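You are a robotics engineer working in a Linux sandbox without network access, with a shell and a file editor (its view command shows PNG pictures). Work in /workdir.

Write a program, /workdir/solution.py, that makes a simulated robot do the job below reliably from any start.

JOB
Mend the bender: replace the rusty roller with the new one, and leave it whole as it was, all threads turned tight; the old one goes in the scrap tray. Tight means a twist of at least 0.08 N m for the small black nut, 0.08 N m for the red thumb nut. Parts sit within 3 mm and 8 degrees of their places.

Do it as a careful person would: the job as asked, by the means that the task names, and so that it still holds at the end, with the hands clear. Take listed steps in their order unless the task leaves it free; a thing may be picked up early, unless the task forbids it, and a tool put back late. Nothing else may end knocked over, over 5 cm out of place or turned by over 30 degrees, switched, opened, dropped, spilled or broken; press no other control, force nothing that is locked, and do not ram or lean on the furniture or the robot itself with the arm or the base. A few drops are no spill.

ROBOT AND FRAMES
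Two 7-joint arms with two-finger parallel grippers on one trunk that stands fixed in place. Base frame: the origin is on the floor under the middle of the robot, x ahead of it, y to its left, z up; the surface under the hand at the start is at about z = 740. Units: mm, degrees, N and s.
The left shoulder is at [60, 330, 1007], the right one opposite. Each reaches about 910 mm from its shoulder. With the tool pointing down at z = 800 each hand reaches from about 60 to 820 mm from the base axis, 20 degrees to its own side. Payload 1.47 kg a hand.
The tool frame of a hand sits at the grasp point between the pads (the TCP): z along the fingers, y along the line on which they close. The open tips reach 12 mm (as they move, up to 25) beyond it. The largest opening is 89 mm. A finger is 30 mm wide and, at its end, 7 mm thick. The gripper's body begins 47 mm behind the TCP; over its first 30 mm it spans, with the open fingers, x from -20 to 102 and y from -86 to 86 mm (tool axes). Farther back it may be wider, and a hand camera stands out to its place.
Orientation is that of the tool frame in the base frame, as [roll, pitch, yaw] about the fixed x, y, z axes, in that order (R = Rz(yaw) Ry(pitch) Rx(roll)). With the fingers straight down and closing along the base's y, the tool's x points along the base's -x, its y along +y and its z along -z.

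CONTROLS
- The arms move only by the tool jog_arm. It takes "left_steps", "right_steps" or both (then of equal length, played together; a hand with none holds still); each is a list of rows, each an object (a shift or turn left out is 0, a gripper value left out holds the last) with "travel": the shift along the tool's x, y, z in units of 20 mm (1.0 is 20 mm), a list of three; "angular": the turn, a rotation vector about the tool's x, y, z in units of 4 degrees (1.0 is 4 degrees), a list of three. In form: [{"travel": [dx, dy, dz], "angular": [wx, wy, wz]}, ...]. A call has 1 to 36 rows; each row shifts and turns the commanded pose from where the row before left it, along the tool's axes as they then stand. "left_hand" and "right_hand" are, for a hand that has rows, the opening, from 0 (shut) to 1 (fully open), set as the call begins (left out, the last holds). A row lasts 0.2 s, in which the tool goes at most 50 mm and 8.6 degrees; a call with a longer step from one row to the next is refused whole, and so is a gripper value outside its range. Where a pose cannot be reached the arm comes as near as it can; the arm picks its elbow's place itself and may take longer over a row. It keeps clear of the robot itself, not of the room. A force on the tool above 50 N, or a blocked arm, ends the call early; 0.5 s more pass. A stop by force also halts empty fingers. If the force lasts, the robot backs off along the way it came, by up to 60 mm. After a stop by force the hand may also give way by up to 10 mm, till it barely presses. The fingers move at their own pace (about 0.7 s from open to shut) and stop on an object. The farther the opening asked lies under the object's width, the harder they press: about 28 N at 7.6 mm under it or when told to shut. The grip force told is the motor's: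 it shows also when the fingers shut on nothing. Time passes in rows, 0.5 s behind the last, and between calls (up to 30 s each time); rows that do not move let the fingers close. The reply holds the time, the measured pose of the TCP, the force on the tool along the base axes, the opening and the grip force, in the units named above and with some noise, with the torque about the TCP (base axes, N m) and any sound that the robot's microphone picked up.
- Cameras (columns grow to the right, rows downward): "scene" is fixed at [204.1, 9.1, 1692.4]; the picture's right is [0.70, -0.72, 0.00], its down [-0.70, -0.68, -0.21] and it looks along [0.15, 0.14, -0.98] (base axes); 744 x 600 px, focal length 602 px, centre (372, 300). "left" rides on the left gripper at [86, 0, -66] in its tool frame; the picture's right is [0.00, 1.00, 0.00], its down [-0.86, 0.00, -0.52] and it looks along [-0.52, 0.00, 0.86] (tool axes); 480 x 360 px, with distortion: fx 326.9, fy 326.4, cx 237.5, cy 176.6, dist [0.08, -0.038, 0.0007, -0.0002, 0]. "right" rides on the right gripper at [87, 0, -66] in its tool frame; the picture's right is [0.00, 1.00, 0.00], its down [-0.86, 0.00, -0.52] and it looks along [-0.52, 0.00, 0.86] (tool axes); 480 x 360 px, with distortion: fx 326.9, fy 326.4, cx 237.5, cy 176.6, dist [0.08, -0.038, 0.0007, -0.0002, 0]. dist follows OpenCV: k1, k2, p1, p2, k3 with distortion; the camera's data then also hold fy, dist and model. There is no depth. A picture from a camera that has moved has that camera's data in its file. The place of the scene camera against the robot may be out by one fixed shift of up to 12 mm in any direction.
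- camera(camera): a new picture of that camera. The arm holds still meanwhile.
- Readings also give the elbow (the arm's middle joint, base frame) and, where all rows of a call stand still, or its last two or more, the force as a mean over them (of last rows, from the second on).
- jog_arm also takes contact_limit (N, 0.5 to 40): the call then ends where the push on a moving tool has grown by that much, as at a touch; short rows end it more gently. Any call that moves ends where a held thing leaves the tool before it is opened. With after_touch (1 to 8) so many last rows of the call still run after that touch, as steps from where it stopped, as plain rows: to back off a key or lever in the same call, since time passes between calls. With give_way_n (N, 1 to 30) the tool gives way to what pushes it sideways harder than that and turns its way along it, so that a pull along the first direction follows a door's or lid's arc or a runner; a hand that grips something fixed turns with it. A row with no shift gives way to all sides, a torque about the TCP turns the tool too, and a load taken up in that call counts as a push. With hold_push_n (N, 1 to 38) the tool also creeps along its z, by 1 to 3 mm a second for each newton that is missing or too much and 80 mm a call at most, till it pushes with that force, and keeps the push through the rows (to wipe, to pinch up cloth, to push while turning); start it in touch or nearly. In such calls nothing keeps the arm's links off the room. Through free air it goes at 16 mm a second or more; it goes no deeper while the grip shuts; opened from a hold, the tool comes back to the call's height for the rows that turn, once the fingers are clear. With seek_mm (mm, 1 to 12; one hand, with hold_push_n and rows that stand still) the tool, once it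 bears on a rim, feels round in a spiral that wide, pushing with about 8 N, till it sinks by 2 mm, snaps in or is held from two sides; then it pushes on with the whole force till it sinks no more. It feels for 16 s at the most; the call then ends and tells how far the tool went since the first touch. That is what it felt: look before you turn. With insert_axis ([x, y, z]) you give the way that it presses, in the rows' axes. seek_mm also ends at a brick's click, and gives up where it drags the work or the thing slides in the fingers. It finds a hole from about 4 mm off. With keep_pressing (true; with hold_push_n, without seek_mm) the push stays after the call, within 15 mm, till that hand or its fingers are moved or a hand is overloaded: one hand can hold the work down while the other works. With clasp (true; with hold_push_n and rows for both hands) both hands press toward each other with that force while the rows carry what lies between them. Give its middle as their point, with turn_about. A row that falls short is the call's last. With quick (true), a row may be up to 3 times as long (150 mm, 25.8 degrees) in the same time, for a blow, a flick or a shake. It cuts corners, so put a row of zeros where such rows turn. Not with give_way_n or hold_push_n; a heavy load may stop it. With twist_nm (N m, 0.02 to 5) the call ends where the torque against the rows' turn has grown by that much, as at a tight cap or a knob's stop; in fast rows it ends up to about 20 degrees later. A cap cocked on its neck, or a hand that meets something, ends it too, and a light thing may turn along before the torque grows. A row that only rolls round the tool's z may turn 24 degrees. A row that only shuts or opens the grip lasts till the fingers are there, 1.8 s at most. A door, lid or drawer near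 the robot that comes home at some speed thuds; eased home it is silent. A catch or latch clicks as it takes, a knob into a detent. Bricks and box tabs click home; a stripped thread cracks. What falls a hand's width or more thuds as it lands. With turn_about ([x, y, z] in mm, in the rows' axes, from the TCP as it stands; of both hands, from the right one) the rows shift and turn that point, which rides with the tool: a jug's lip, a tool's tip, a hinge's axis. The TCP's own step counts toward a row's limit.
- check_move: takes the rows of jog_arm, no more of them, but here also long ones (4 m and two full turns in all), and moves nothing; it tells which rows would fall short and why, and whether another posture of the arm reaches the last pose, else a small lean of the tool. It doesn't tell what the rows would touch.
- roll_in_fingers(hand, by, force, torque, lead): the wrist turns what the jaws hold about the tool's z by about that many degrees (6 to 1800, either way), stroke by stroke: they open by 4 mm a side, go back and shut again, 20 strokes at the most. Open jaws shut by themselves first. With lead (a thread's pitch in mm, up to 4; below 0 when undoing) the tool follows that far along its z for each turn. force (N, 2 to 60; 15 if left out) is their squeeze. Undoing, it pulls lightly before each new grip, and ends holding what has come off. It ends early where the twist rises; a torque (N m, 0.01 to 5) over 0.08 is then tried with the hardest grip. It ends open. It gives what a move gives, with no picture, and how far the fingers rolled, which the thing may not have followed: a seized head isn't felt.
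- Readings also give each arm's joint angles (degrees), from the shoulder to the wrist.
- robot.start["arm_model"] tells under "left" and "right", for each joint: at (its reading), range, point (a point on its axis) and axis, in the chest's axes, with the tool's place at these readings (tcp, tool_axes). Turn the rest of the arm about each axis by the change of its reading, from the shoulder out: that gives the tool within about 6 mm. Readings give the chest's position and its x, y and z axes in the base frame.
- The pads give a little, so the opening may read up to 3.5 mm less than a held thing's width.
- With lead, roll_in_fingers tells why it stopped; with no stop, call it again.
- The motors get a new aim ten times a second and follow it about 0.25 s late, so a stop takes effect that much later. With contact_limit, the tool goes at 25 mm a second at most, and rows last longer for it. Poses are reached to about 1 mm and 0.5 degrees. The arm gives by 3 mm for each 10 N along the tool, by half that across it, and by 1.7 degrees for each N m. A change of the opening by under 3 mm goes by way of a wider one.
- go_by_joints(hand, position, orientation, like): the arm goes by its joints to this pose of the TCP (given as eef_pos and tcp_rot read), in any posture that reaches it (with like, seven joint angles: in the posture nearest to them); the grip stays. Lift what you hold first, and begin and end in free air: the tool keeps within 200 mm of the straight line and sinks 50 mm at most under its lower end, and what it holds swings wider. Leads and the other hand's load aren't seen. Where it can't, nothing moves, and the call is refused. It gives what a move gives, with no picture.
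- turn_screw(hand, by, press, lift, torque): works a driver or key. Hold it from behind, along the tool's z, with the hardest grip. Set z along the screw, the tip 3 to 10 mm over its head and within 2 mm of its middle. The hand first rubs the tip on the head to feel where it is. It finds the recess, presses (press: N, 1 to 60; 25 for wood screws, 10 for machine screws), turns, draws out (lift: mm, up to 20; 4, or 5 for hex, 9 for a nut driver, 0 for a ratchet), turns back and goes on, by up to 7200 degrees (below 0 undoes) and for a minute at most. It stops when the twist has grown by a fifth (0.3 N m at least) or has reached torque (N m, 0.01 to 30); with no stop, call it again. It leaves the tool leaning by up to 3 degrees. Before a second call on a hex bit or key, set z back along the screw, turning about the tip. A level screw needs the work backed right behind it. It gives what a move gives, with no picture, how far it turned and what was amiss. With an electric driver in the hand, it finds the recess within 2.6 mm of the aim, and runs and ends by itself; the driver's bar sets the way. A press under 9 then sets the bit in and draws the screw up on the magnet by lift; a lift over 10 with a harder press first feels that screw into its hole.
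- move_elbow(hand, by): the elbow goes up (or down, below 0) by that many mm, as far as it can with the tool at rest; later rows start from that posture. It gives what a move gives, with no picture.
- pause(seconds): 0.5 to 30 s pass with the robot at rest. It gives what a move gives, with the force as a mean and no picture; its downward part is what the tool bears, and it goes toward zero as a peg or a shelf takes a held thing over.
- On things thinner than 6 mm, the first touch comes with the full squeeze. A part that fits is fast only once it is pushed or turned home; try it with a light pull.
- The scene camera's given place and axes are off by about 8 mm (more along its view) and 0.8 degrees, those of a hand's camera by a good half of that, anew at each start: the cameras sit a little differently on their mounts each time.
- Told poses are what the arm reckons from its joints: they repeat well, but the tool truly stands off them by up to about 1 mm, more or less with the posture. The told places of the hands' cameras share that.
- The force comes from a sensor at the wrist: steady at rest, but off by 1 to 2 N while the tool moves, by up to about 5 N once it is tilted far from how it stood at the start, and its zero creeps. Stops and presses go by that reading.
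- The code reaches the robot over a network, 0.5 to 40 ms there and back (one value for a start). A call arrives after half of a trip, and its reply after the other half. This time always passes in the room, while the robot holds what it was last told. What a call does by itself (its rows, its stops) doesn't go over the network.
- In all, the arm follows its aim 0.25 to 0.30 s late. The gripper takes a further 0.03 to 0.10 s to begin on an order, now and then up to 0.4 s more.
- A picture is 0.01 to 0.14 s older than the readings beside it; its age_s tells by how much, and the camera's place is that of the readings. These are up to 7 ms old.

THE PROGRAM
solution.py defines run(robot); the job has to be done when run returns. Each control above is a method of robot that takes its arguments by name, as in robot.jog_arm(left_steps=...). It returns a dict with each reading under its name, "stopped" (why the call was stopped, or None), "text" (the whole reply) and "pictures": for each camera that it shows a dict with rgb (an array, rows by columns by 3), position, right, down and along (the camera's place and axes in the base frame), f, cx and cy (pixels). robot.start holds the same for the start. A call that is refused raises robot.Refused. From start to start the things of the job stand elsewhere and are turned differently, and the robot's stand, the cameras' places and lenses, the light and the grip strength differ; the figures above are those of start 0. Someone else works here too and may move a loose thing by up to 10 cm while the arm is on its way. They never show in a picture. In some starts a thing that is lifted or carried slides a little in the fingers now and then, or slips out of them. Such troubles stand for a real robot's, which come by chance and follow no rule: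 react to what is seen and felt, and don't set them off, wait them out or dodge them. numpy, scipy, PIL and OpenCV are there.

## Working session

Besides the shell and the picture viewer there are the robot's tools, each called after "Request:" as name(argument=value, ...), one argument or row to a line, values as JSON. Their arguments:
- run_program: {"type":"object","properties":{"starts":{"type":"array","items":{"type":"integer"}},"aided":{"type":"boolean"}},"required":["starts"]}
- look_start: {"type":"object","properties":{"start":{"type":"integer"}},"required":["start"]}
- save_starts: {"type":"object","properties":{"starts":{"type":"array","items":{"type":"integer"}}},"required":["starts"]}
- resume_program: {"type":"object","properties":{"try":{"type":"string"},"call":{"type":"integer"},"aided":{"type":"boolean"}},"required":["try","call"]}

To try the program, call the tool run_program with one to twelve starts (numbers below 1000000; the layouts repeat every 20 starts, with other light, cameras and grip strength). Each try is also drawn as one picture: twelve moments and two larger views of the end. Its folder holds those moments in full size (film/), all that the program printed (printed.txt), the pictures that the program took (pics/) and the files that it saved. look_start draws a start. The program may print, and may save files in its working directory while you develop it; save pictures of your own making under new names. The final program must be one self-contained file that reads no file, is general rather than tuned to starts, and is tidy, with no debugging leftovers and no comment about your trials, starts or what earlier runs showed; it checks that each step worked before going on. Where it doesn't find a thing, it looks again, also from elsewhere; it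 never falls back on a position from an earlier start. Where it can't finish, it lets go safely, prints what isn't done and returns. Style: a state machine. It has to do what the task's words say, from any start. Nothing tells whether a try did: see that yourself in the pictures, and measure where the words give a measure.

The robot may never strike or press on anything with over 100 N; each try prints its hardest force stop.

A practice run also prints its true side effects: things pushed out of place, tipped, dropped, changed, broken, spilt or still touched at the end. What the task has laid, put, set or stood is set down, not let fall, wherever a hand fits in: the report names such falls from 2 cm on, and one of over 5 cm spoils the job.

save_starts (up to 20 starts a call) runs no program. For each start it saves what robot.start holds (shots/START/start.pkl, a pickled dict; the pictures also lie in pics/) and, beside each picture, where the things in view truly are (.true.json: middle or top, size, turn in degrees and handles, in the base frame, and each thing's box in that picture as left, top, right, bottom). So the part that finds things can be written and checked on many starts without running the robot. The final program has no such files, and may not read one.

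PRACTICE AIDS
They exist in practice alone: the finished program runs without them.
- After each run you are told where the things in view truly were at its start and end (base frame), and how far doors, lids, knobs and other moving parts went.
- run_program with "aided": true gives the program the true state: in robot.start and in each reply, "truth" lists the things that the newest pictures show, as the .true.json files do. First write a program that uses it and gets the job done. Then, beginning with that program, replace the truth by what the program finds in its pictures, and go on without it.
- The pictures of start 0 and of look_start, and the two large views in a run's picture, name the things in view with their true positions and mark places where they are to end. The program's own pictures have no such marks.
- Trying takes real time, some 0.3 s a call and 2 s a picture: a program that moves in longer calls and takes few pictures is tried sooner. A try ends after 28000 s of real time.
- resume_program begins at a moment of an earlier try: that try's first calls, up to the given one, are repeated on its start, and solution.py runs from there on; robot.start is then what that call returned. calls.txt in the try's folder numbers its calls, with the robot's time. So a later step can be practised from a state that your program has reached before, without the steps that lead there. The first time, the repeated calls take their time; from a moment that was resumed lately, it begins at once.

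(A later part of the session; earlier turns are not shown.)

View /workdir/v/scenes1.png

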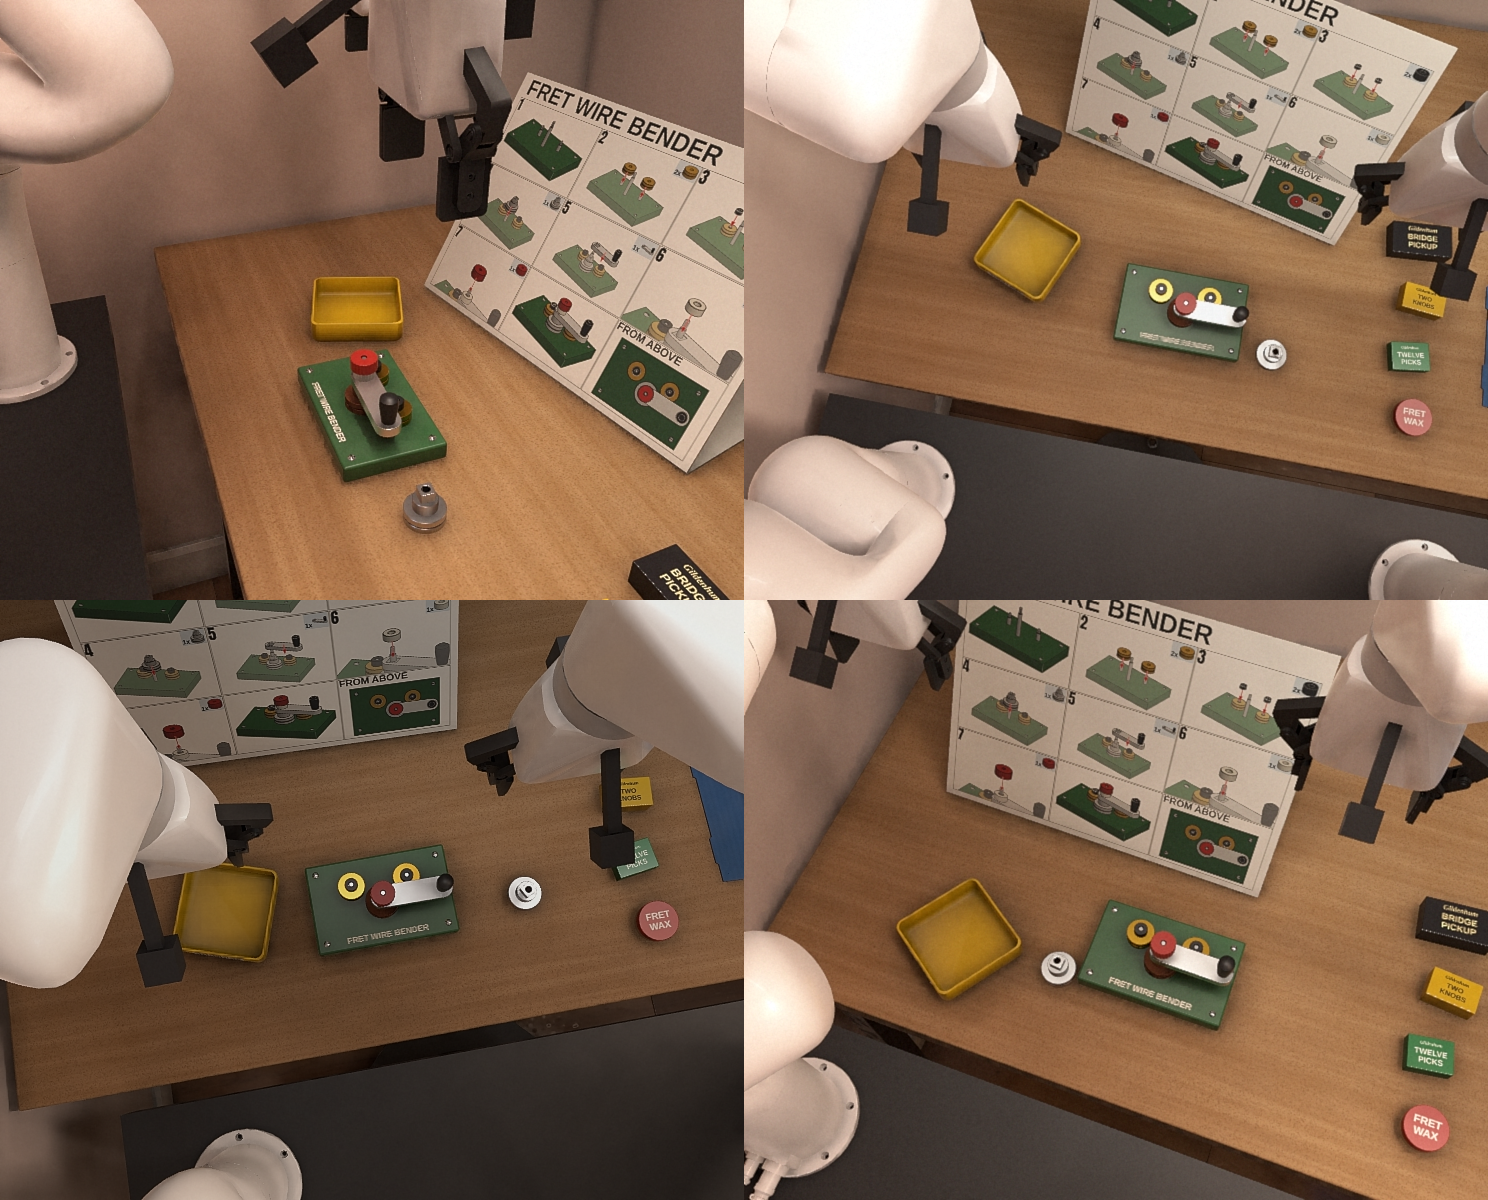

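```bash
cd /workdir; python3 -c "
from PIL import Image
import pickle
W=Image.new('RGB',(496*4,400*3))
for i in range(12):
    d=pickle.load(open(f'shots/{8+i}/start.pkl','rb'))
    W.paste(Image.fromarray(d['pictures']['scene']['rgb']).resize((496,400),Image.LANCZOS),((i%4)*496,(i//4)*400))
W.save(f'v/scenes_rest.png')
"
```

```text
(no output)
```

View /workdir/v/scenes_rest.png

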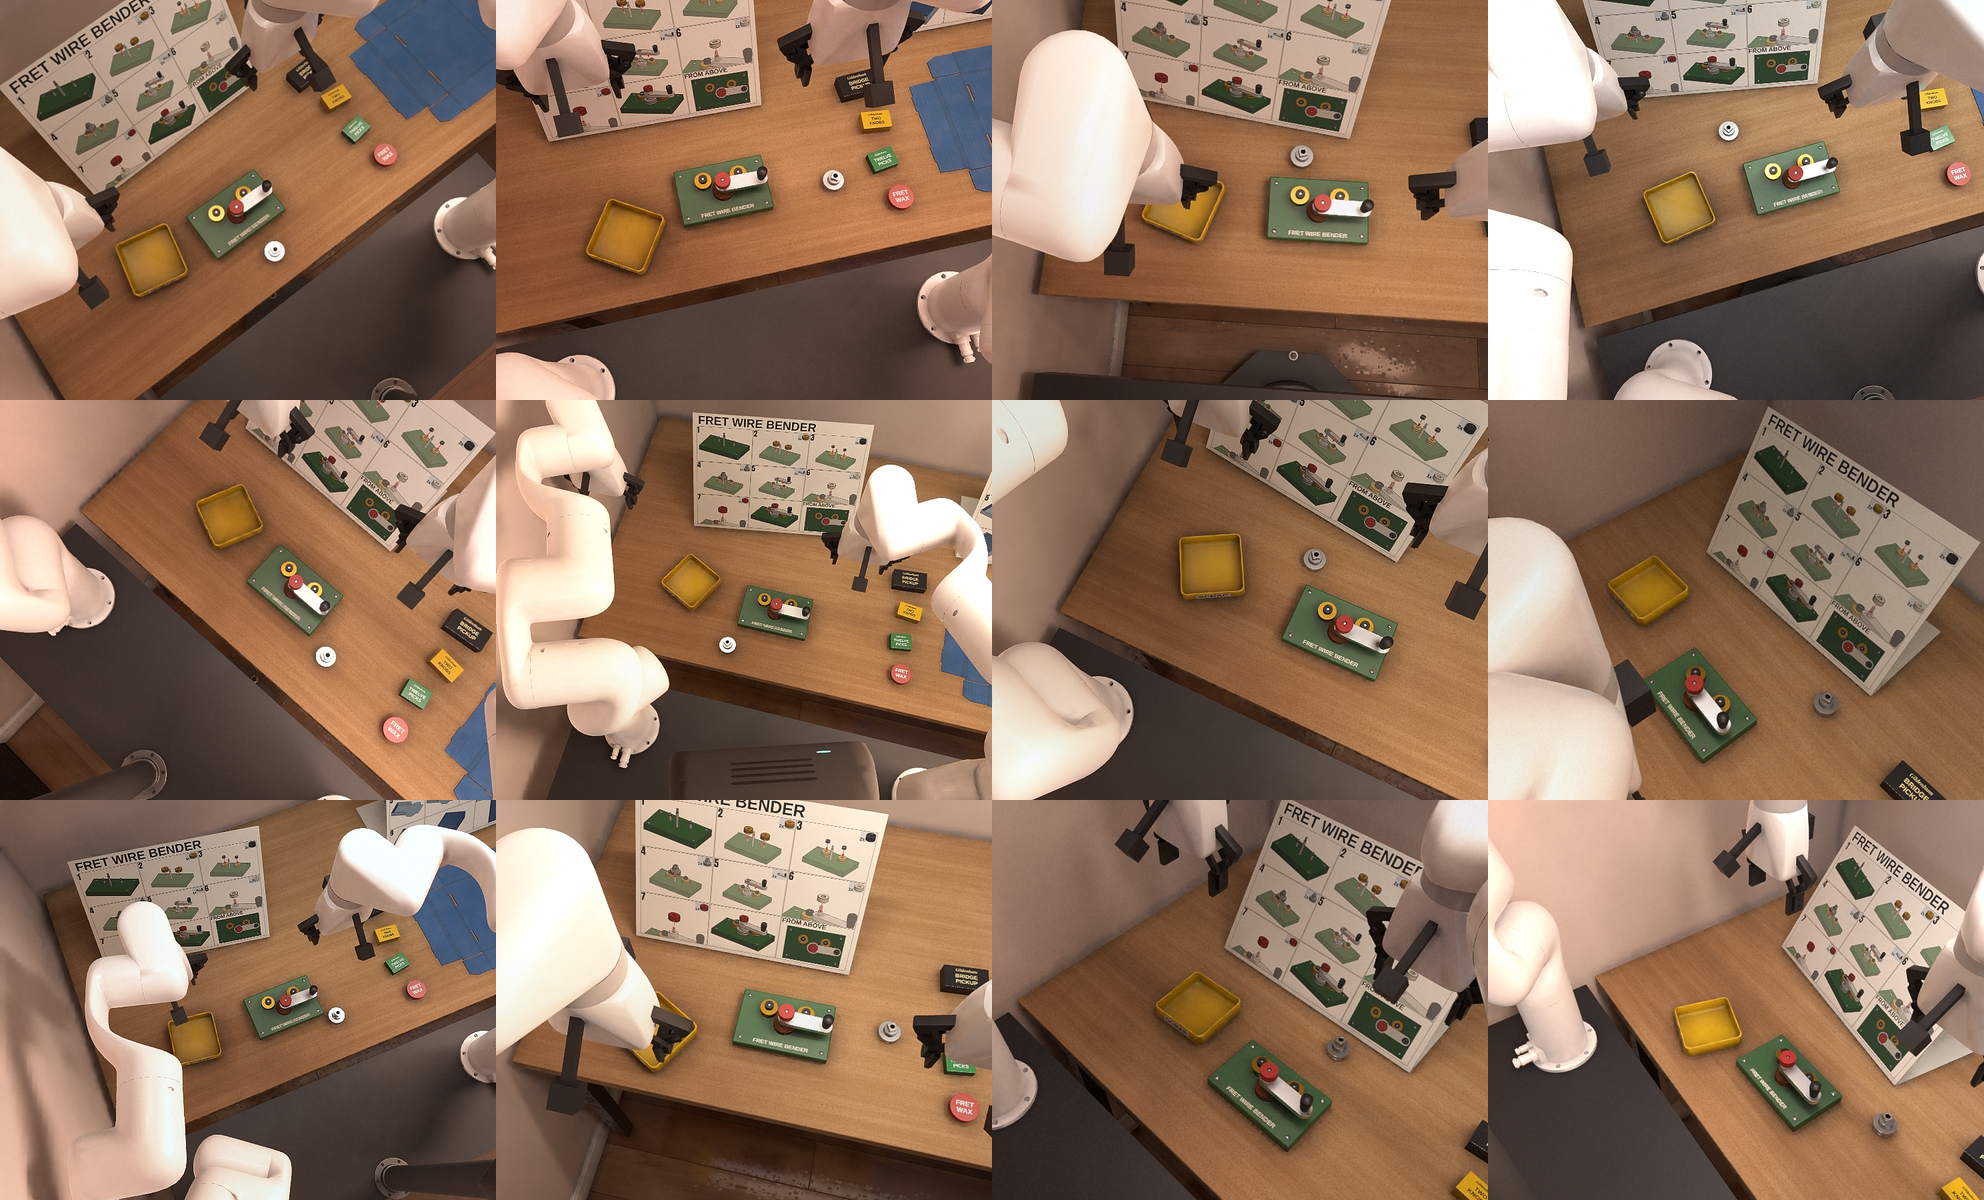

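```bash
mkdir -p /workdir/dev && cd /workdir && cat > dev/base.py <<'EOF'
import math, time, pickle
import numpy as np
import cv2
from scipy.spatial.transform import Rotation as Rot

def rot_of(rpy):
    return Rot.from_euler('xyz', rpy, degrees=True).as_matrix()

def down(yaw=0.0, lean=0.0):
    """fingers down; yaw 0 = camera on the robot's side"""
    return Rot.from_euler('z', yaw, degrees=True).as_matrix() @ np.diag([-1., 1., -1.]) @ Rot.from_euler('y', lean, degrees=True).as_matrix()

class Dev:
    def __init__(s, robot):
        s.r = robot
        s.last = robot.start
        s.n = 0
        s.log = []
    def pose(s, h):
        return np.array(s.last[h + '_eef_pos'], float), rot_of(s.last[h + '_tcp_rot'])
    def rows(s, p0, R0, p1, R1, step=40., turn=8.):
        rv = Rot.from_matrix(R0.T @ R1).as_rotvec()
        n = max(1, math.ceil(max(np.linalg.norm(p1 - p0) / step, np.degrees(np.linalg.norm(rv)) / turn)))
        out = []
        for i in range(n):
            R = R0 @ Rot.from_rotvec(rv * i / n).as_matrix()
            out.append({'travel': (R.T @ (p1 - p0) / n / 20).tolist(), 'angular': (np.degrees(rv) / n / 4).tolist()})
        return out
    def show(s, h, tag=''):
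        L = s.last
        print(tag, 't', L['time_s'], L[h + '_eef_pos'], L[h + '_tcp_rot'], 'F', L[h + '_force'], 'M', L[h + '_moment'], 'op', L[h + '_opening'], L[h + '_finger_force'], 'J', L[h + '_joint angles'], 'stop', L['stopped'], list(L.get('pictures', {})))
    def call(s, name, **kw):
        t = time.time()
        s.last = getattr(s.r, name)(**kw)
        s.dt = time.time() - t
        return s.last
    def go(s, h, p, R=None, grip=None, step=40., turn=8., **kw):
        p0, R0 = s.pose(h)
        R = R0 if R is None else R
        rows = s.rows(p0, R0, np.array(p, float), R, step, turn)
        while rows:
            a = {h + '_steps': rows[:36]}
            if grip is not None:
                a[h + '_hand'] = grip
            s.call('jog_arm', **a, **kw)
            rows = rows[36:]
            if s.last['stopped']:
                break
        s.show(h, 'go %s dt %.1f' % (np.round(p, 1), s.dt))
    def grip(s, h, mm, n=1):
        s.call('jog_arm', **{h + '_steps': [{}] * n, h + '_hand': float(np.clip(mm / 88.8, 0, 1))})
        s.show(h, 'grip %s' % mm)
    def pic(s, c, tag=''):
        r = s.call('camera', camera=c)
        s.log.append((tag, c, r))
        pickle.dump(s.log, open('log.pkl', 'wb'))
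        print('pic', c, tag, 'dt %.1f' % s.dt)
        return r['pictures'][c]
    def view(s, h, target, dist, yaw, lean=0., tag=''):
        R = down(yaw, lean)
        cam = np.array([86., 0, -66]) + dist * np.array([-0.5165, 0, 0.8562])
        s.go(h, np.array(target) - R @ cam, R)
        return s.pic(h, tag)
    def truth(s, name):
        return [t for t in s.last.get('truth', {}).get('things', []) if t['name'] == name] if isinstance(s.last.get('truth'), dict) else [t for t in s.last.get('truth', []) if t['name'] == name]
EOF
cat > dev/e1.py <<'EOF'
def run(robot):
    d = Dev(robot)
    print([k for k in robot.start], [k for k in dir(robot) if not k.startswith('_')])
    print(robot.start.get('truth'))
    h = 'right'
    d.go('left', [403, 380, 1043])
    print(d.last['text'])
    print(d.last.keys())
    d.view(h, [392, -86, 770], 135, 0, 0, 'new')
    print(d.last['text'])
    d.view(h, [392, -86, 770], 125, 0, 31, 'new top')
    d.view(h, [392, -86, 770], 135, -60, -20, 'new side')
    d.go(h, [392, -86, 920], down(0))
    d.view(h, [403, 60, 800], 160, 0, 0, 'bender')
    d.view(h, [403, 60, 800], 150, 0, 31, 'bender top')
    d.view(h, [403, 50, 800], 170, 0, -25, 'bender side')
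    d.view(h, [403, 60, 800], 160, -90, 0, 'bender -90')
    d.view(h, [403, 60, 800], 170, -90, -20, 'bender -90 side')
    d.go(h, [403, 60, 950], down(0))
    d.view(h, [690, 130, 840], 260, 0, -30, 'leaflet')
    d.go(h, [403, -100, 1000], down(0))
    d.pic('scene')
EOF
cat dev/base.py dev/e1.py > solution.py; python3 -c "
import numpy as np,sys
sys.path.insert(0,'dev')
from base import *
for l in (31,-25): print(down(0,l)@np.array([-0.5165, 0, 0.8562]))
"
```

```text
[ 0.00175131  0.         -0.99992381]
[ 0.82995373  0.         -0.5576984 ]
```

Request:
run_program(
  starts=[0],
  aided=true,
)

```text
start 0: the program crashed; ended at 3 s after 3 calls; force stops 0; side effects: none; picture: runs/002_start0/film.png
truly, at the start (base frame, mm): new roller middle [392.0, -86.0, 758.0], turned -131.0 degrees; brass guide roller middle [426.0, 103.0, 767.0], turned -90.0 degrees; brass guide roller middle [426.0, 37.0, 767.0], turned -90.0 degrees; crank middle [403.0, 35.0, 805.0], turned -90.0 degrees; white spacer middle [403.0, 70.0, 802.0], turned -90.0 degrees; small black nut middle [426.0, 103.0, 779.0], turned -90.0 degrees; small black nut middle [426.0, 37.0, 779.0], turned -90.0 degrees; red thumb nut middle [403.0, 70.0, 813.0], turned -90.0 degrees; rusty roller middle [403.0, 70.0, 778.0], turned -90.0 degrees; scrap top [349.0, 266.0, 744.0], turned -125.0 degrees; scrap tray middle [349.0, 266.0, 754.0], turned -125.0 degrees; pick carton middle [403.0, -240.0, 749.0], turned -82.0 degrees; knob carton middle [483.0, -250.0, 752.0], turned -96.0 degrees; pickup carton middle [568.0, -240.0, 753.0], turned -86.0 degrees; wax tin middle [323.0, -250.0, 749.0], turned -90.0 degrees; bender leaflet middle [700.0, 191.0, 873.0], turned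 -84.0 degrees
truly, at the end (base frame, mm): new roller middle [392.0, -86.0, 758.0], turned -131.0 degrees; brass guide roller middle [426.0, 103.0, 767.0], turned -90.0 degrees; brass guide roller middle [426.0, 37.0, 767.0], turned -90.0 degrees; crank middle [403.0, 35.0, 805.0], turned -90.0 degrees; white spacer middle [403.0, 70.0, 802.0], turned -90.0 degrees; small black nut middle [426.0, 103.0, 779.0], turned -90.0 degrees; small black nut middle [426.0, 37.0, 779.0], turned -90.0 degrees; red thumb nut middle [403.0, 70.0, 813.0], turned -90.0 degrees; rusty roller middle [403.0, 70.0, 778.0], turned -90.0 degrees; scrap top [349.0, 266.0, 744.0], turned -125.0 degrees; pick carton middle [403.0, -240.0, 749.0], turned -82.0 degrees; knob carton middle [483.0, -250.0, 752.0], turned -96.0 degrees; wax tin middle [323.0, -250.0, 749.0], turned -90.0 degrees; pickup carton middle [568.0, -240.0, 753.0], turned -86.0 degrees; blue card box inner wall middle [453.0, -371.0, 741.0], turned to 0.0 degrees (shut 90.0, open 0.0); scrap tray middle [349.0, 266.0, 754.0], turned -125.0 degrees
truly, parts that move: blue card box inner wall turns from 90 (shut) to 0 (open) degrees: 0 at the start, 0 to 0 on the way, 0 at the end; blue card box wall top turns from 90 (shut) to 0 (open) degrees: 0 at the start, 0 to 0 on the way, 0 at the end
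m was blocked; the commanded pose is now the measured one []
time_s: 1.1
left_eef_pos: [403.8, 275.1, 1042.8]
left_tcp_rot: [180.0, 0.0, 179.9]
left_force: [0.3, -0.1, -0.3]
left_moment: [0.0, 0.05, 0.0]
left_opening: 88.8
left_finger_force: 0.0
left_joint angles: [47.9, -30.7, -30.6, 128.5, -15.3, 78.9, -156.1]
left_elbow: [5.9, 430.0, 1281.8]
right_eef_pos: [446.1, -122.7, 1028.1]
right_tcp_rot: [180.0, -0.1, 180.0]
right_force: [-0.3, 0.0, 0.0]
right_moment: [0.0, -0.05, 0.0]
right_opening: 88.8
right_finger_force: 0.0
right_joint angles: [45.9, -8.1, -16.5, 115.3, -2.4, 72.5, -149.8]
right_elbow: [77.0, -333.9, 1304.2]
left joints allow a turn about the tool's z of: [80.0, -360.0]
the left forearm leant on something, up to 16 N
chest position: [0.2, -0.2, 1006.9]
chest axes: [[1.0, 0.0, -0.0001], [0.0, 1.0, 0.0002], [0.0001, -0.0002, 1.0]]
stops so far: 1
stopped in row 3 (left hand): the arm was blocked; the commanded pose is now the measured one
dict_keys(['stopped', 'text', 'time_s', 'left_eef_pos', 'left_tcp_rot', 'left_force', 'left_moment', 'left_opening', 'left_finger_force', 'left_joint angles', 'left_elbow', 'right_eef_pos', 'right_tcp_rot', 'right_force', 'right_moment', 'right_opening', 'right_finger_force', 'right_joint angles', 'right_elbow', "left joints allow a turn about the tool's z of", 'the left forearm leant on something, up to 16 N', 'chest position', 'chest axes', 'stops so far', 'stopped in row 3 (left hand)', 'truth', 'pictures'])
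go [408.3 -86.  819.6] dt 1.0 t 2.9 [408.5, -85.6, 819.4] [-179.9, -0.1, 180.0] F [0.1, 0.1, -0.1] M [-0.01, 0.01, 0.01] op 88.8 0.0 J [47.1, 6.0, -12.0, 137.1, 2.0, 37.2, -146.4] stop None []
pic right new dt 0.6
taken
Traceback (most recent call last):
  File "solution.py", line 76, in run
    d.view(h, [392, -86, 770], 125, 0, 31, 'new top')
    ~~~~~~^^^^^^^^^^^^^^^^^^^^^^^^^^^^^^^^^^^^^^^^^^^
  File "solution.py", line 62, in view
    s.go(h, np.array(target) - R @ cam, R)
    ~~~~^^^^^^^^^^^^^^^^^^^^^^^^^^^^^^^^^^
  File "solution.py", line 38, in go
    p0, R0 = s.pose(h)
             ~~~~~~^^^
  File "solution.py", line 20, in pose
    return np.array(s.last[h + '_eef_pos'], float), rot_of(s.last[h + '_tcp_rot'])
                    ~~~~~~^^^^^^^^^^^^^^^^
KeyError: 'right_eef_pos'
```

View /workdir/runs/002_start0/film.png

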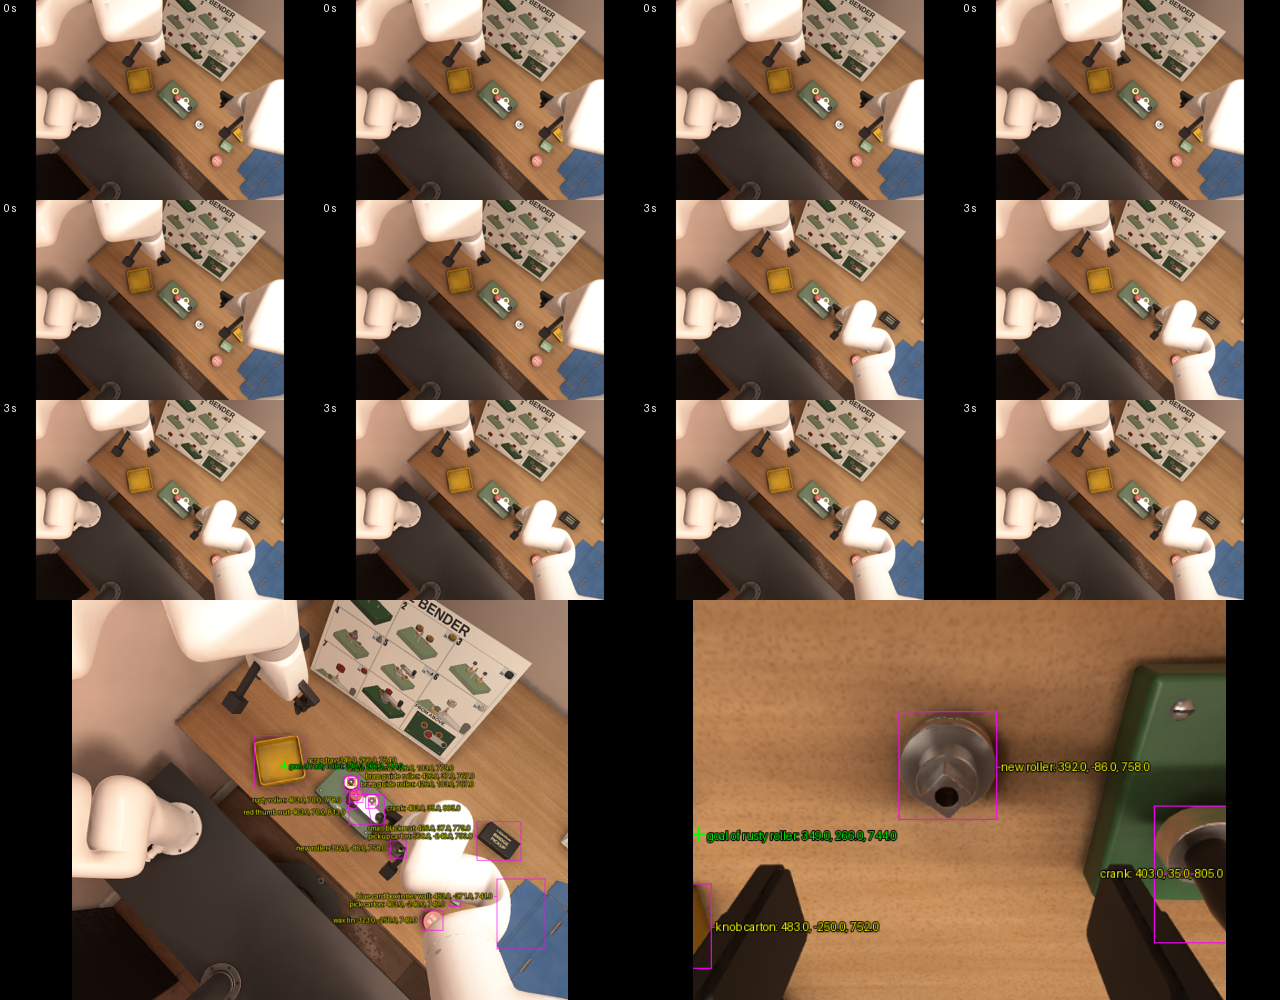

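```bash
cd /workdir; ls -R runs/002_start0; head -c 1500 runs/002_start0/printed.txt; cat runs/002_start0/calls.txt | cut -c1-300
```

```text
runs/002_start0:
calls.txt
film
film.png
log.pkl
pics
printed.txt
solution.py

runs/002_start0/film:
00_0s.png
01_0s.png
02_0s.png
03_0s.png
04_0s.png
05_0s.png
06_3s.png
07_3s.png
08_3s.png
09_3s.png
10_3s.png
11_3s.png

runs/002_start0/pics:
000_left.json
000_left.png
000_right.json
000_right.png
000_scene.json
000_scene.png
003_right.json
003_right.png
['stopped', 'text', 'time_s', 'left_eef_pos', 'left_tcp_rot', 'left_force', 'left_moment', 'left_opening', 'left_finger_force', 'left_joint angles', 'left_elbow', 'right_eef_pos', 'right_tcp_rot', 'right_force', 'right_moment', 'right_opening', 'right_finger_force', 'right_joint angles', 'right_elbow', 'chest position', 'chest axes', 'truth', 'pictures', 'arm_model'] ['Refused', 'start']
[{'name': 'new roller', 'centre': [392.0, -86.0, 758.0], 'size': [39.0, 39.0, 36.0], 'yaw': -131.0, 'tilt': 0, 'foot_top_z': [740.0, 776.0]}, {'name': 'brass guide roller', 'centre': [426.0, 103.0, 767.0], 'size': [31.0, 31.0, 14.0], 'yaw': -90.0, 'tilt': 0, 'foot_top_z': [760.0, 774.0]}, {'name': 'brass guide roller', 'centre': [426.0, 37.0, 767.0], 'size': [31.0, 31.0, 14.0], 'yaw': -90.0, 'tilt': 0, 'foot_top_z': [760.0, 774.0]}, {'name': 'crank', 'centre': [403.0, 35.0, 805.0], 'size': [96.0, 26.0, 41.0], 'yaw': -90.0, 'tilt': 3, 'foot_top_z': [783.0, 828.0]}, {'name': 'white spacer', 'centre': [403.0, 70.0, 802.0], 'size': [21.0, 21.0, 10.0], 'yaw': -90.0, 'tilt': 2, 'foot_top_z': [796.0, 807.0]}, {'name': 'small black nut', 'centre': [426.0, 103.0, 779.0], 'size': [15.0, 15.0, 9.0], 'yaw': -90.0, 'tilt': 0, 'foot_top_z': [775.0, 784.0]}, {'name': 'small black nut', 'centre': [426.0, 37.0, 779.0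], 'size': [15.0, 15.0, 9.0], 'yaw': -90.0, 'tilt': 0, 'foot_top_z': [775.0, 784.0]}, {'name': 'red thumb nut', 'centre': [403.0, 70.0, 813.0], 'size': [27.0, 27.0, 13.0], 'yaw': -90.0, 'tilt': 0,1 1.1 s jog_arm
2 2.9 s jog_arm
3 2.9 s camera
```

View /workdir/shots/13/pics/000_scene.png

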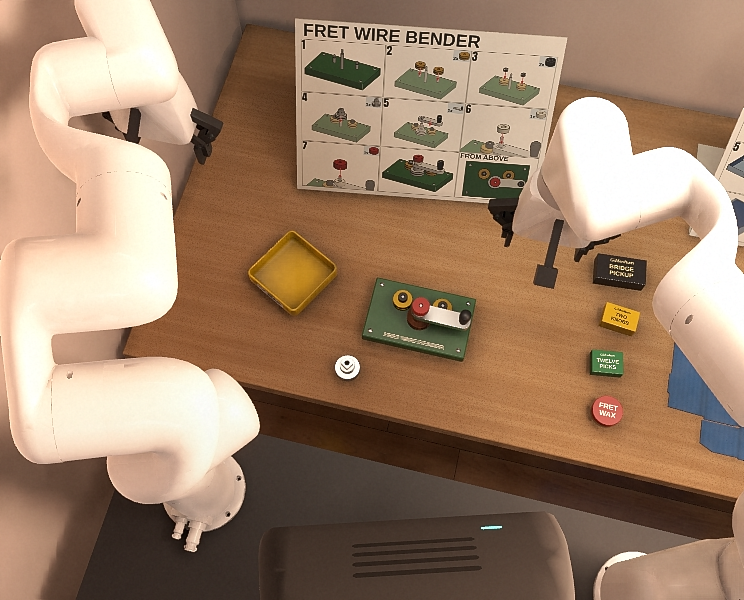

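```bash
cd /workdir && python3 - <<'EOF'
s=open('dev/base.py').read()
s=s.replace("""        r = s.call('camera', camera=c)
        s.log.append((tag, c, r))""","""        t = time.time()
        r = s.r.camera(camera=c)
        s.dt = time.time() - t
        s.log.append((tag, c, r, {k: v for k, v in s.last.items() if k != 'pictures'}))""")
open('dev/base.py','w').write(s)
EOF
cat > dev/e1.py <<'EOF'
def run(robot):
    d = Dev(robot)
    h = 'right'
    d.view(h, [392, -86, 770], 135, 0, 0, 'new')
    print(d.last['text'])
    print(d.log[-1][2].keys(), d.log[-1][2]['text'])
    d.go(h, [420, -86, 860], down(0, 20))
    d.view(h, [392, -86, 770], 145, 0, 31, 'new top')
    d.go(h, [392, -86, 900], down(0))
    d.view(h, [392, -86, 770], 150, -30, -20, 'new side')
    d.go(h, [392, -86, 920], down(0))
    d.view(h, [403, 60, 800], 170, 0, 0, 'bender')
    d.view(h, [403, 60, 800], 170, 0, 31, 'bender top')
    d.go(h, [403, 60, 900], down(0))
    d.view(h, [403, 50, 800], 180, 0, -25, 'bender side')
    d.go(h, [403, 60, 900], down(0))
    d.view(h, [403, 60, 800], 170, -90, 0, 'bender -90')
    d.view(h, [403, 60, 800], 180, -90, -20, 'bender -90 side')
    d.go(h, [403, 60, 920], down(0))
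    d.view(h, [660, 90, 840], 280, 0, -30, 'leaflet')
    d.go(h, [403, -100, 1000], down(0))
    d.pic('scene')
EOF
cat dev/base.py dev/e1.py > solution.py
cat > dev/sheet.py <<'EOF'
import sys,pickle,glob
from PIL import Image, ImageDraw
def sheet(files,out,cols=3,scale=1.0,crop=None):
    ims=[]
    for f in files:
        im=Image.open(f).convert('RGB')
        if crop: im=im.crop(crop)
        if im.size[0]>700 and not crop: im=im.resize((480,387),Image.LANCZOS).crop((0,13,480,373))
        im=im.resize((int(im.size[0]*scale),int(im.size[1]*scale)),Image.LANCZOS)
        ImageDraw.Draw(im).text((3,3),f.split('/')[-1],fill=(0,255,255))
        ims.append(im)
    w,h=ims[0].size
    rows=(len(ims)+cols-1)//cols
    W=Image.new('RGB',(w*cols,h*rows))
    for i,im in enumerate(ims): W.paste(im,((i%cols)*w,(i//cols)*h))
    W.save(out)
if __name__=='__main__':
    run=sys.argv[1]; cols=int(sys.argv[2]); scale=float(sys.argv[3])
    fs=sorted(f for f in glob.glob(f'{run}/pics/*.png') if '/000_' not in f)
    if len(sys.argv)>4: fs=eval('fs['+sys.argv[4]+']')
    sheet(fs,'v/sheet.png',cols,scale)
EOF
```

```text
(no output)
```

Request:
run_program(
  starts=[0],
  aided=true,
)

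```text
start 0: the program ran to its end; ended at 28 s after 26 calls; force stops 0; side effects: none; picture: runs/003_start0/film.png
truly, at the start (base frame, mm): new roller middle [392.0, -86.0, 758.0], turned -131.0 degrees; brass guide roller middle [426.0, 103.0, 767.0], turned -90.0 degrees; brass guide roller middle [426.0, 37.0, 767.0], turned -90.0 degrees; crank middle [403.0, 35.0, 805.0], turned -90.0 degrees; white spacer middle [403.0, 70.0, 802.0], turned -90.0 degrees; small black nut middle [426.0, 103.0, 779.0], turned -90.0 degrees; small black nut middle [426.0, 37.0, 779.0], turned -90.0 degrees; red thumb nut middle [403.0, 70.0, 813.0], turned -90.0 degrees; rusty roller middle [403.0, 70.0, 778.0], turned -90.0 degrees; scrap top [349.0, 266.0, 744.0], turned -125.0 degrees; scrap tray middle [349.0, 266.0, 754.0], turned -125.0 degrees; pick carton middle [403.0, -240.0, 749.0], turned -82.0 degrees; knob carton middle [483.0, -250.0, 752.0], turned -96.0 degrees; pickup carton middle [568.0, -240.0, 753.0], turned -86.0 degrees; wax tin middle [323.0, -250.0, 749.0], turned -90.0 degrees; bender leaflet middle [700.0, 191.0, 873.0], turned -84.0 degrees
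truly, at the end (base frame, mm): new roller middle [392.0, -86.0, 758.0], turned -131.0 degrees; brass guide roller middle [426.0, 103.0, 767.0], turned -90.0 degrees; brass guide roller middle [426.0, 37.0, 767.0], turned -90.0 degrees; crank middle [403.0, 35.0, 805.0], turned -90.0 degrees; white spacer middle [403.0, 70.0, 802.0], turned -90.0 degrees; small black nut middle [426.0, 103.0, 779.0], turned -90.0 degrees; small black nut middle [426.0, 37.0, 779.0], turned -90.0 degrees; red thumb nut middle [403.0, 70.0, 813.0], turned -90.0 degrees; rusty roller middle [403.0, 70.0, 778.0], turned -90.0 degrees; scrap top [349.0, 266.0, 744.0], turned -125.0 degrees; pick carton middle [403.0, -240.0, 749.0], turned -82.0 degrees; knob carton middle [483.0, -250.0, 752.0], turned -96.0 degrees; wax tin middle [323.0, -250.0, 749.0], turned -90.0 degrees; scrap tray middle [349.0, 266.0, 754.0], turned -125.0 degrees; pickup carton middle [568.0, -240.0, 753.0], turned -86.0 degrees; bender leaflet middle [700.0, 191.0, 873.0], turned -84.0 degrees
truly, parts that move: blue card box inner wall turns from 90 (shut) to 0 (open) degrees: 0 at the start, 0 to 0 on the way, 0 at the end; blue card box wall top turns from 90 (shut) to 0 (open) degrees: 0 at the start, 0 to 0 on the way, 0 at the end
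.4 -79.3 831.6] dt 1.1 t 7.0 [380.9, -79.7, 832.5] [-179.9, 19.9, 150.3] F [-0.6, 0.0, -0.7] M [-0.01, -0.12, 0.02] op 88.8 0.1 J [46.7, -0.5, -2.2, 144.3, -34.2, 35.8, -77.8] stop None []
pic right new side dt 0.5
go [392 -86 920] dt 0.9 t 8.7 [391.4, -85.9, 920.2] [179.9, 0.1, 179.9] F [-0.2, 0.1, -0.1] M [-0.01, -0.04, 0.0] op 88.8 0.1 J [47.2, -8.0, -10.5, 133.7, -1.8, 54.0, -142.1] stop None []
go [401.2  60.  879.6] dt 1.1 t 10.9 [402.3, 58.9, 878.8] [-180.0, 0.0, 179.8] F [-0.2, 0.1, 0.1] M [-0.01, -0.02, 0.0] op 88.8 0.0 J [54.8, 14.8, -6.6, 113.6, 2.2, 51.7, -132.8] stop None []
pic right bender dt 0.6
go [442.4  60.  869.1] dt 1.0 t 13.2 [442.0, 60.5, 869.6] [-179.7, -31.1, 179.8] F [1.1, 0.1, 0.6] M [-0.01, 0.1, 0.01] op 88.8 0.1 J [39.1, 41.1, -2.2, 74.7, 19.4, 90.2, -147.4] stop None []
pic right bender top dt 0.4
go [403  60 900] dt 0.8 t 14.6 [403.6, 58.8, 899.7] [179.6, -0.2, 179.8] F [0.0, -0.1, -0.1] M [0.02, 0.0, 0.0] op 88.8 0.0 J [52.9, 13.2, -4.8, 112.1, 1.8, 54.6, -132.6] stop None []
go [359.4  50.  876.9] dt 0.6 t 16.2 [358.4, 51.3, 876.5] [-179.8, 25.0, -179.7] F [-0.3, 0.5, -1.0] M [-0.06, -0.1, -0.04] op 88.8 0.1 J [63.0, 3.5, -5.1, 133.5, -37.8, 35.2, -92.6] stop None []
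pic right bender side dt 0.7
go [403  60 900] dt 0.6 t 17.6 [402.8, 60.2, 900.2] [180.0, 0.2, -179.9] F [-0.2, -0.1, -0.1] M [0.01, -0.02, 0.01] op 88.8 0.0 J [56.5, 13.4, -8.3, 111.8, 2.1, 54.9, -132.9] stop None []
go [403.   61.8 879.6] dt 1.6 t 20.6 [404.0, 60.9, 880.2] [-179.8, 0.2, 90.1] F [-0.1, 0.3, 0.1] M [-0.04, -0.02, 0.0] op 88.8 0.0 J [65.5, 16.0, -18.1, 112.5, 6.2, 52.7, -45.8] stop None []
pic right bender -90 dt 0.5
go [403.   96.7 880.4] dt 0.6 t 21.6 [403.0, 72.9, 880.3] [179.9, 6.5, 90.1] F [-0.4, 0.1, 0.0] M [-0.01, -0.07, 0.0] op 88.8 0.0 J [67.1, 20.8, -17.9, 104.9, 2.3, 60.1, -41.3] stop None []
pic right bender -90 side dt 0.6
go [403  60 920] dt 1.7 t 24.6 [403.1, 59.9, 920.6] [180.0, 0.2, 179.9] F [-0.2, 0.0, 0.2] M [0.02, -0.02, -0.01] op 88.8 0.1 J [53.3, 11.8, -5.0, 110.3, 1.1, 57.8, -132.0] stop None []
go [522.4  90.  961.1] dt 1.1 t 26.1 [522.6, 89.9, 960.0] [-179.7, 29.6, 179.8] F [-0.6, 0.1, -0.9] M [-0.01, -0.15, -0.02] op 88.8 0.1 J [61.1, 18.0, -14.9, 103.7, -26.4, 41.6, -114.8] stop None []
pic right leaflet dt 0.4
go [ 403 -100 1000] dt 1.0 t 28.1 [403.2, -101.0, 999.5] [180.0, 0.5, -179.6] F [0.1, 0.4, 0.1] M [-0.05, 0.01, -0.01] op 88.8 0.2 J [55.2, -13.2, -19.6, 124.7, -5.0, 67.4, -142.4] stop None []
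pic scene  dt 0.9
```

```bash
cd /workdir; python3 dev/sheet.py runs/003_start0 3 1.35 0:9; head -c 2600 runs/003_start0/printed.txt
```

```text
go [408.3 -86.  819.6] dt 0.7 t 1.8 [408.2, -86.3, 819.7] [-179.9, -0.1, 180.0] F [-0.1, -0.1, 0.4] M [0.03, -0.02, 0.0] op 88.8 0.0 J [47.1, 5.9, -12.0, 137.2, 2.0, 37.2, -146.5] stop None []
pic right new dt 0.6
time_s: 1.8
left_eef_pos: [403.1, 227.1, 1043.4]
left_tcp_rot: [180.0, 0.0, 179.9]
left_force: [0.0, 0.1, -0.2]
left_moment: [-0.02, 0.01, 0.0]
left_opening: 88.8
left_finger_force: 0.1
left_joint angles: [50.9, -27.2, -27.6, 127.0, -12.5, 77.7, -151.4]
left_elbow: [19.9, 416.9, 1288.9]
right_eef_pos: [408.2, -86.3, 819.7]
right_tcp_rot: [-179.9, -0.1, 180.0]
right_force: [-0.1, -0.1, 0.4]
right_moment: [0.03, -0.02, 0.0]
right_opening: 88.8
right_finger_force: 0.0
right_joint angles: [47.1, 5.9, -12.0, 137.2, 2.0, 37.2, -146.5]
right_elbow: [122.9, -278.0, 1293.0]
right joints allow a turn about the tool's z of: [360.0, -30.0]
chest position: [0.1, -0.0, 1006.9]
chest axes: [[1.0, 0.0, 0.0], [0.0, 1.0, 0.0], [0.0, 0.0, 1.0]]
dict_keys(['stopped', 'text', 'taken', 'truth', 'pictures']) taken
go [420 -86 860] dt 0.5 t 3.0 [420.4, -85.9, 859.4] [-179.9, -19.8, 179.9] F [1.2, -0.1, 0.2] M [0.02, 0.15, 0.0] op 88.8 0.0 J [40.6, 14.6, -12.0, 115.9, 13.3, 68.0, -158.3] stop None []
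go [431.5 -86.  814.1] dt 0.5 t 4.0 [431.0, -85.1, 814.6] [179.8, -31.1, -179.7] F [0.9, 0.5, 0.4] M [-0.06, 0.09, 0.04] op 88.8 0.0 J [37.9, 29.2, -13.0, 104.2, 19.4, 77.2, -164.7] stop None []
pic right new top dt 0.5
go [392 -86 900] dt 0.8 t 5.4 [391.4, -85.8, 898.7] [180.0, 0.3, 179.8] F [-0.2, -0.1, -0.3] M [0.01, -0.01, 0.0] op 88.8 0.2 J [48.3, -6.2, -11.6, 135.6, -1.9, 50.2, -141.9] stop None []
go [380.4 -79.3 831.6] dt 1.1 t 7.0 [380.9, -79.7, 832.5] [-179.9, 19.9, 150.3] F [-0.6, 0.0, -0.7] M [-0.01, -0.12, 0.02] op 88.8 0.1 J [46.7, -0.5, -2.2, 144.3, -34.2, 35.8, -77.8] stop None []
pic right new side dt 0.5
go [392 -86 920] dt 0.9 t 8.7 [391.4, -85.9, 920.2] [179.9, 0.1, 179.9] F [-0.2, 0.1, -0.1] M [-0.01, -0.04, 0.0] op 88.8 0.1 J [47.2, -8.0, -10.5, 133.7, -1.8, 54.0, -142.1] stop None []
go [401.2  60.  879.6] dt 1.1 t 10.9 [402.3, 58.9, 878.8] [-180.0, 0.0, 179.8] F [-0.2, 0.1, 0.1] M [-0.01, -0.02, 0.0] op 88.8 0.0 J [54.8, 14.8, -6.6, 113.6, 2.2, 51.7, -132.8] stop None []
pic right bender dt 0.6
go [442.4  60.  869.1] dt 1.0 t 13.2 [442.0, 60.5, 869.6] [-179.7, -31.1, 179.8] F [1.1, 0.1, 0.6] M [-0.01, 0.1, 0.01] op 88.8 0.1 J [39.1, 41.1, -2.2, 74.7, 19.4, 90.2, -147.4] stop None []
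pic right bender top dt 0.4
go [403  60 900] dt 0.8 t 14.6 [403.6, 58.8, 899.7] [179.6, -0.2, 179.8] F [0.0, -0.1, -0.1] M [0.02, 0.0, 0.0] op 88.8 0.0 J [52.9, 13.2, -4
```

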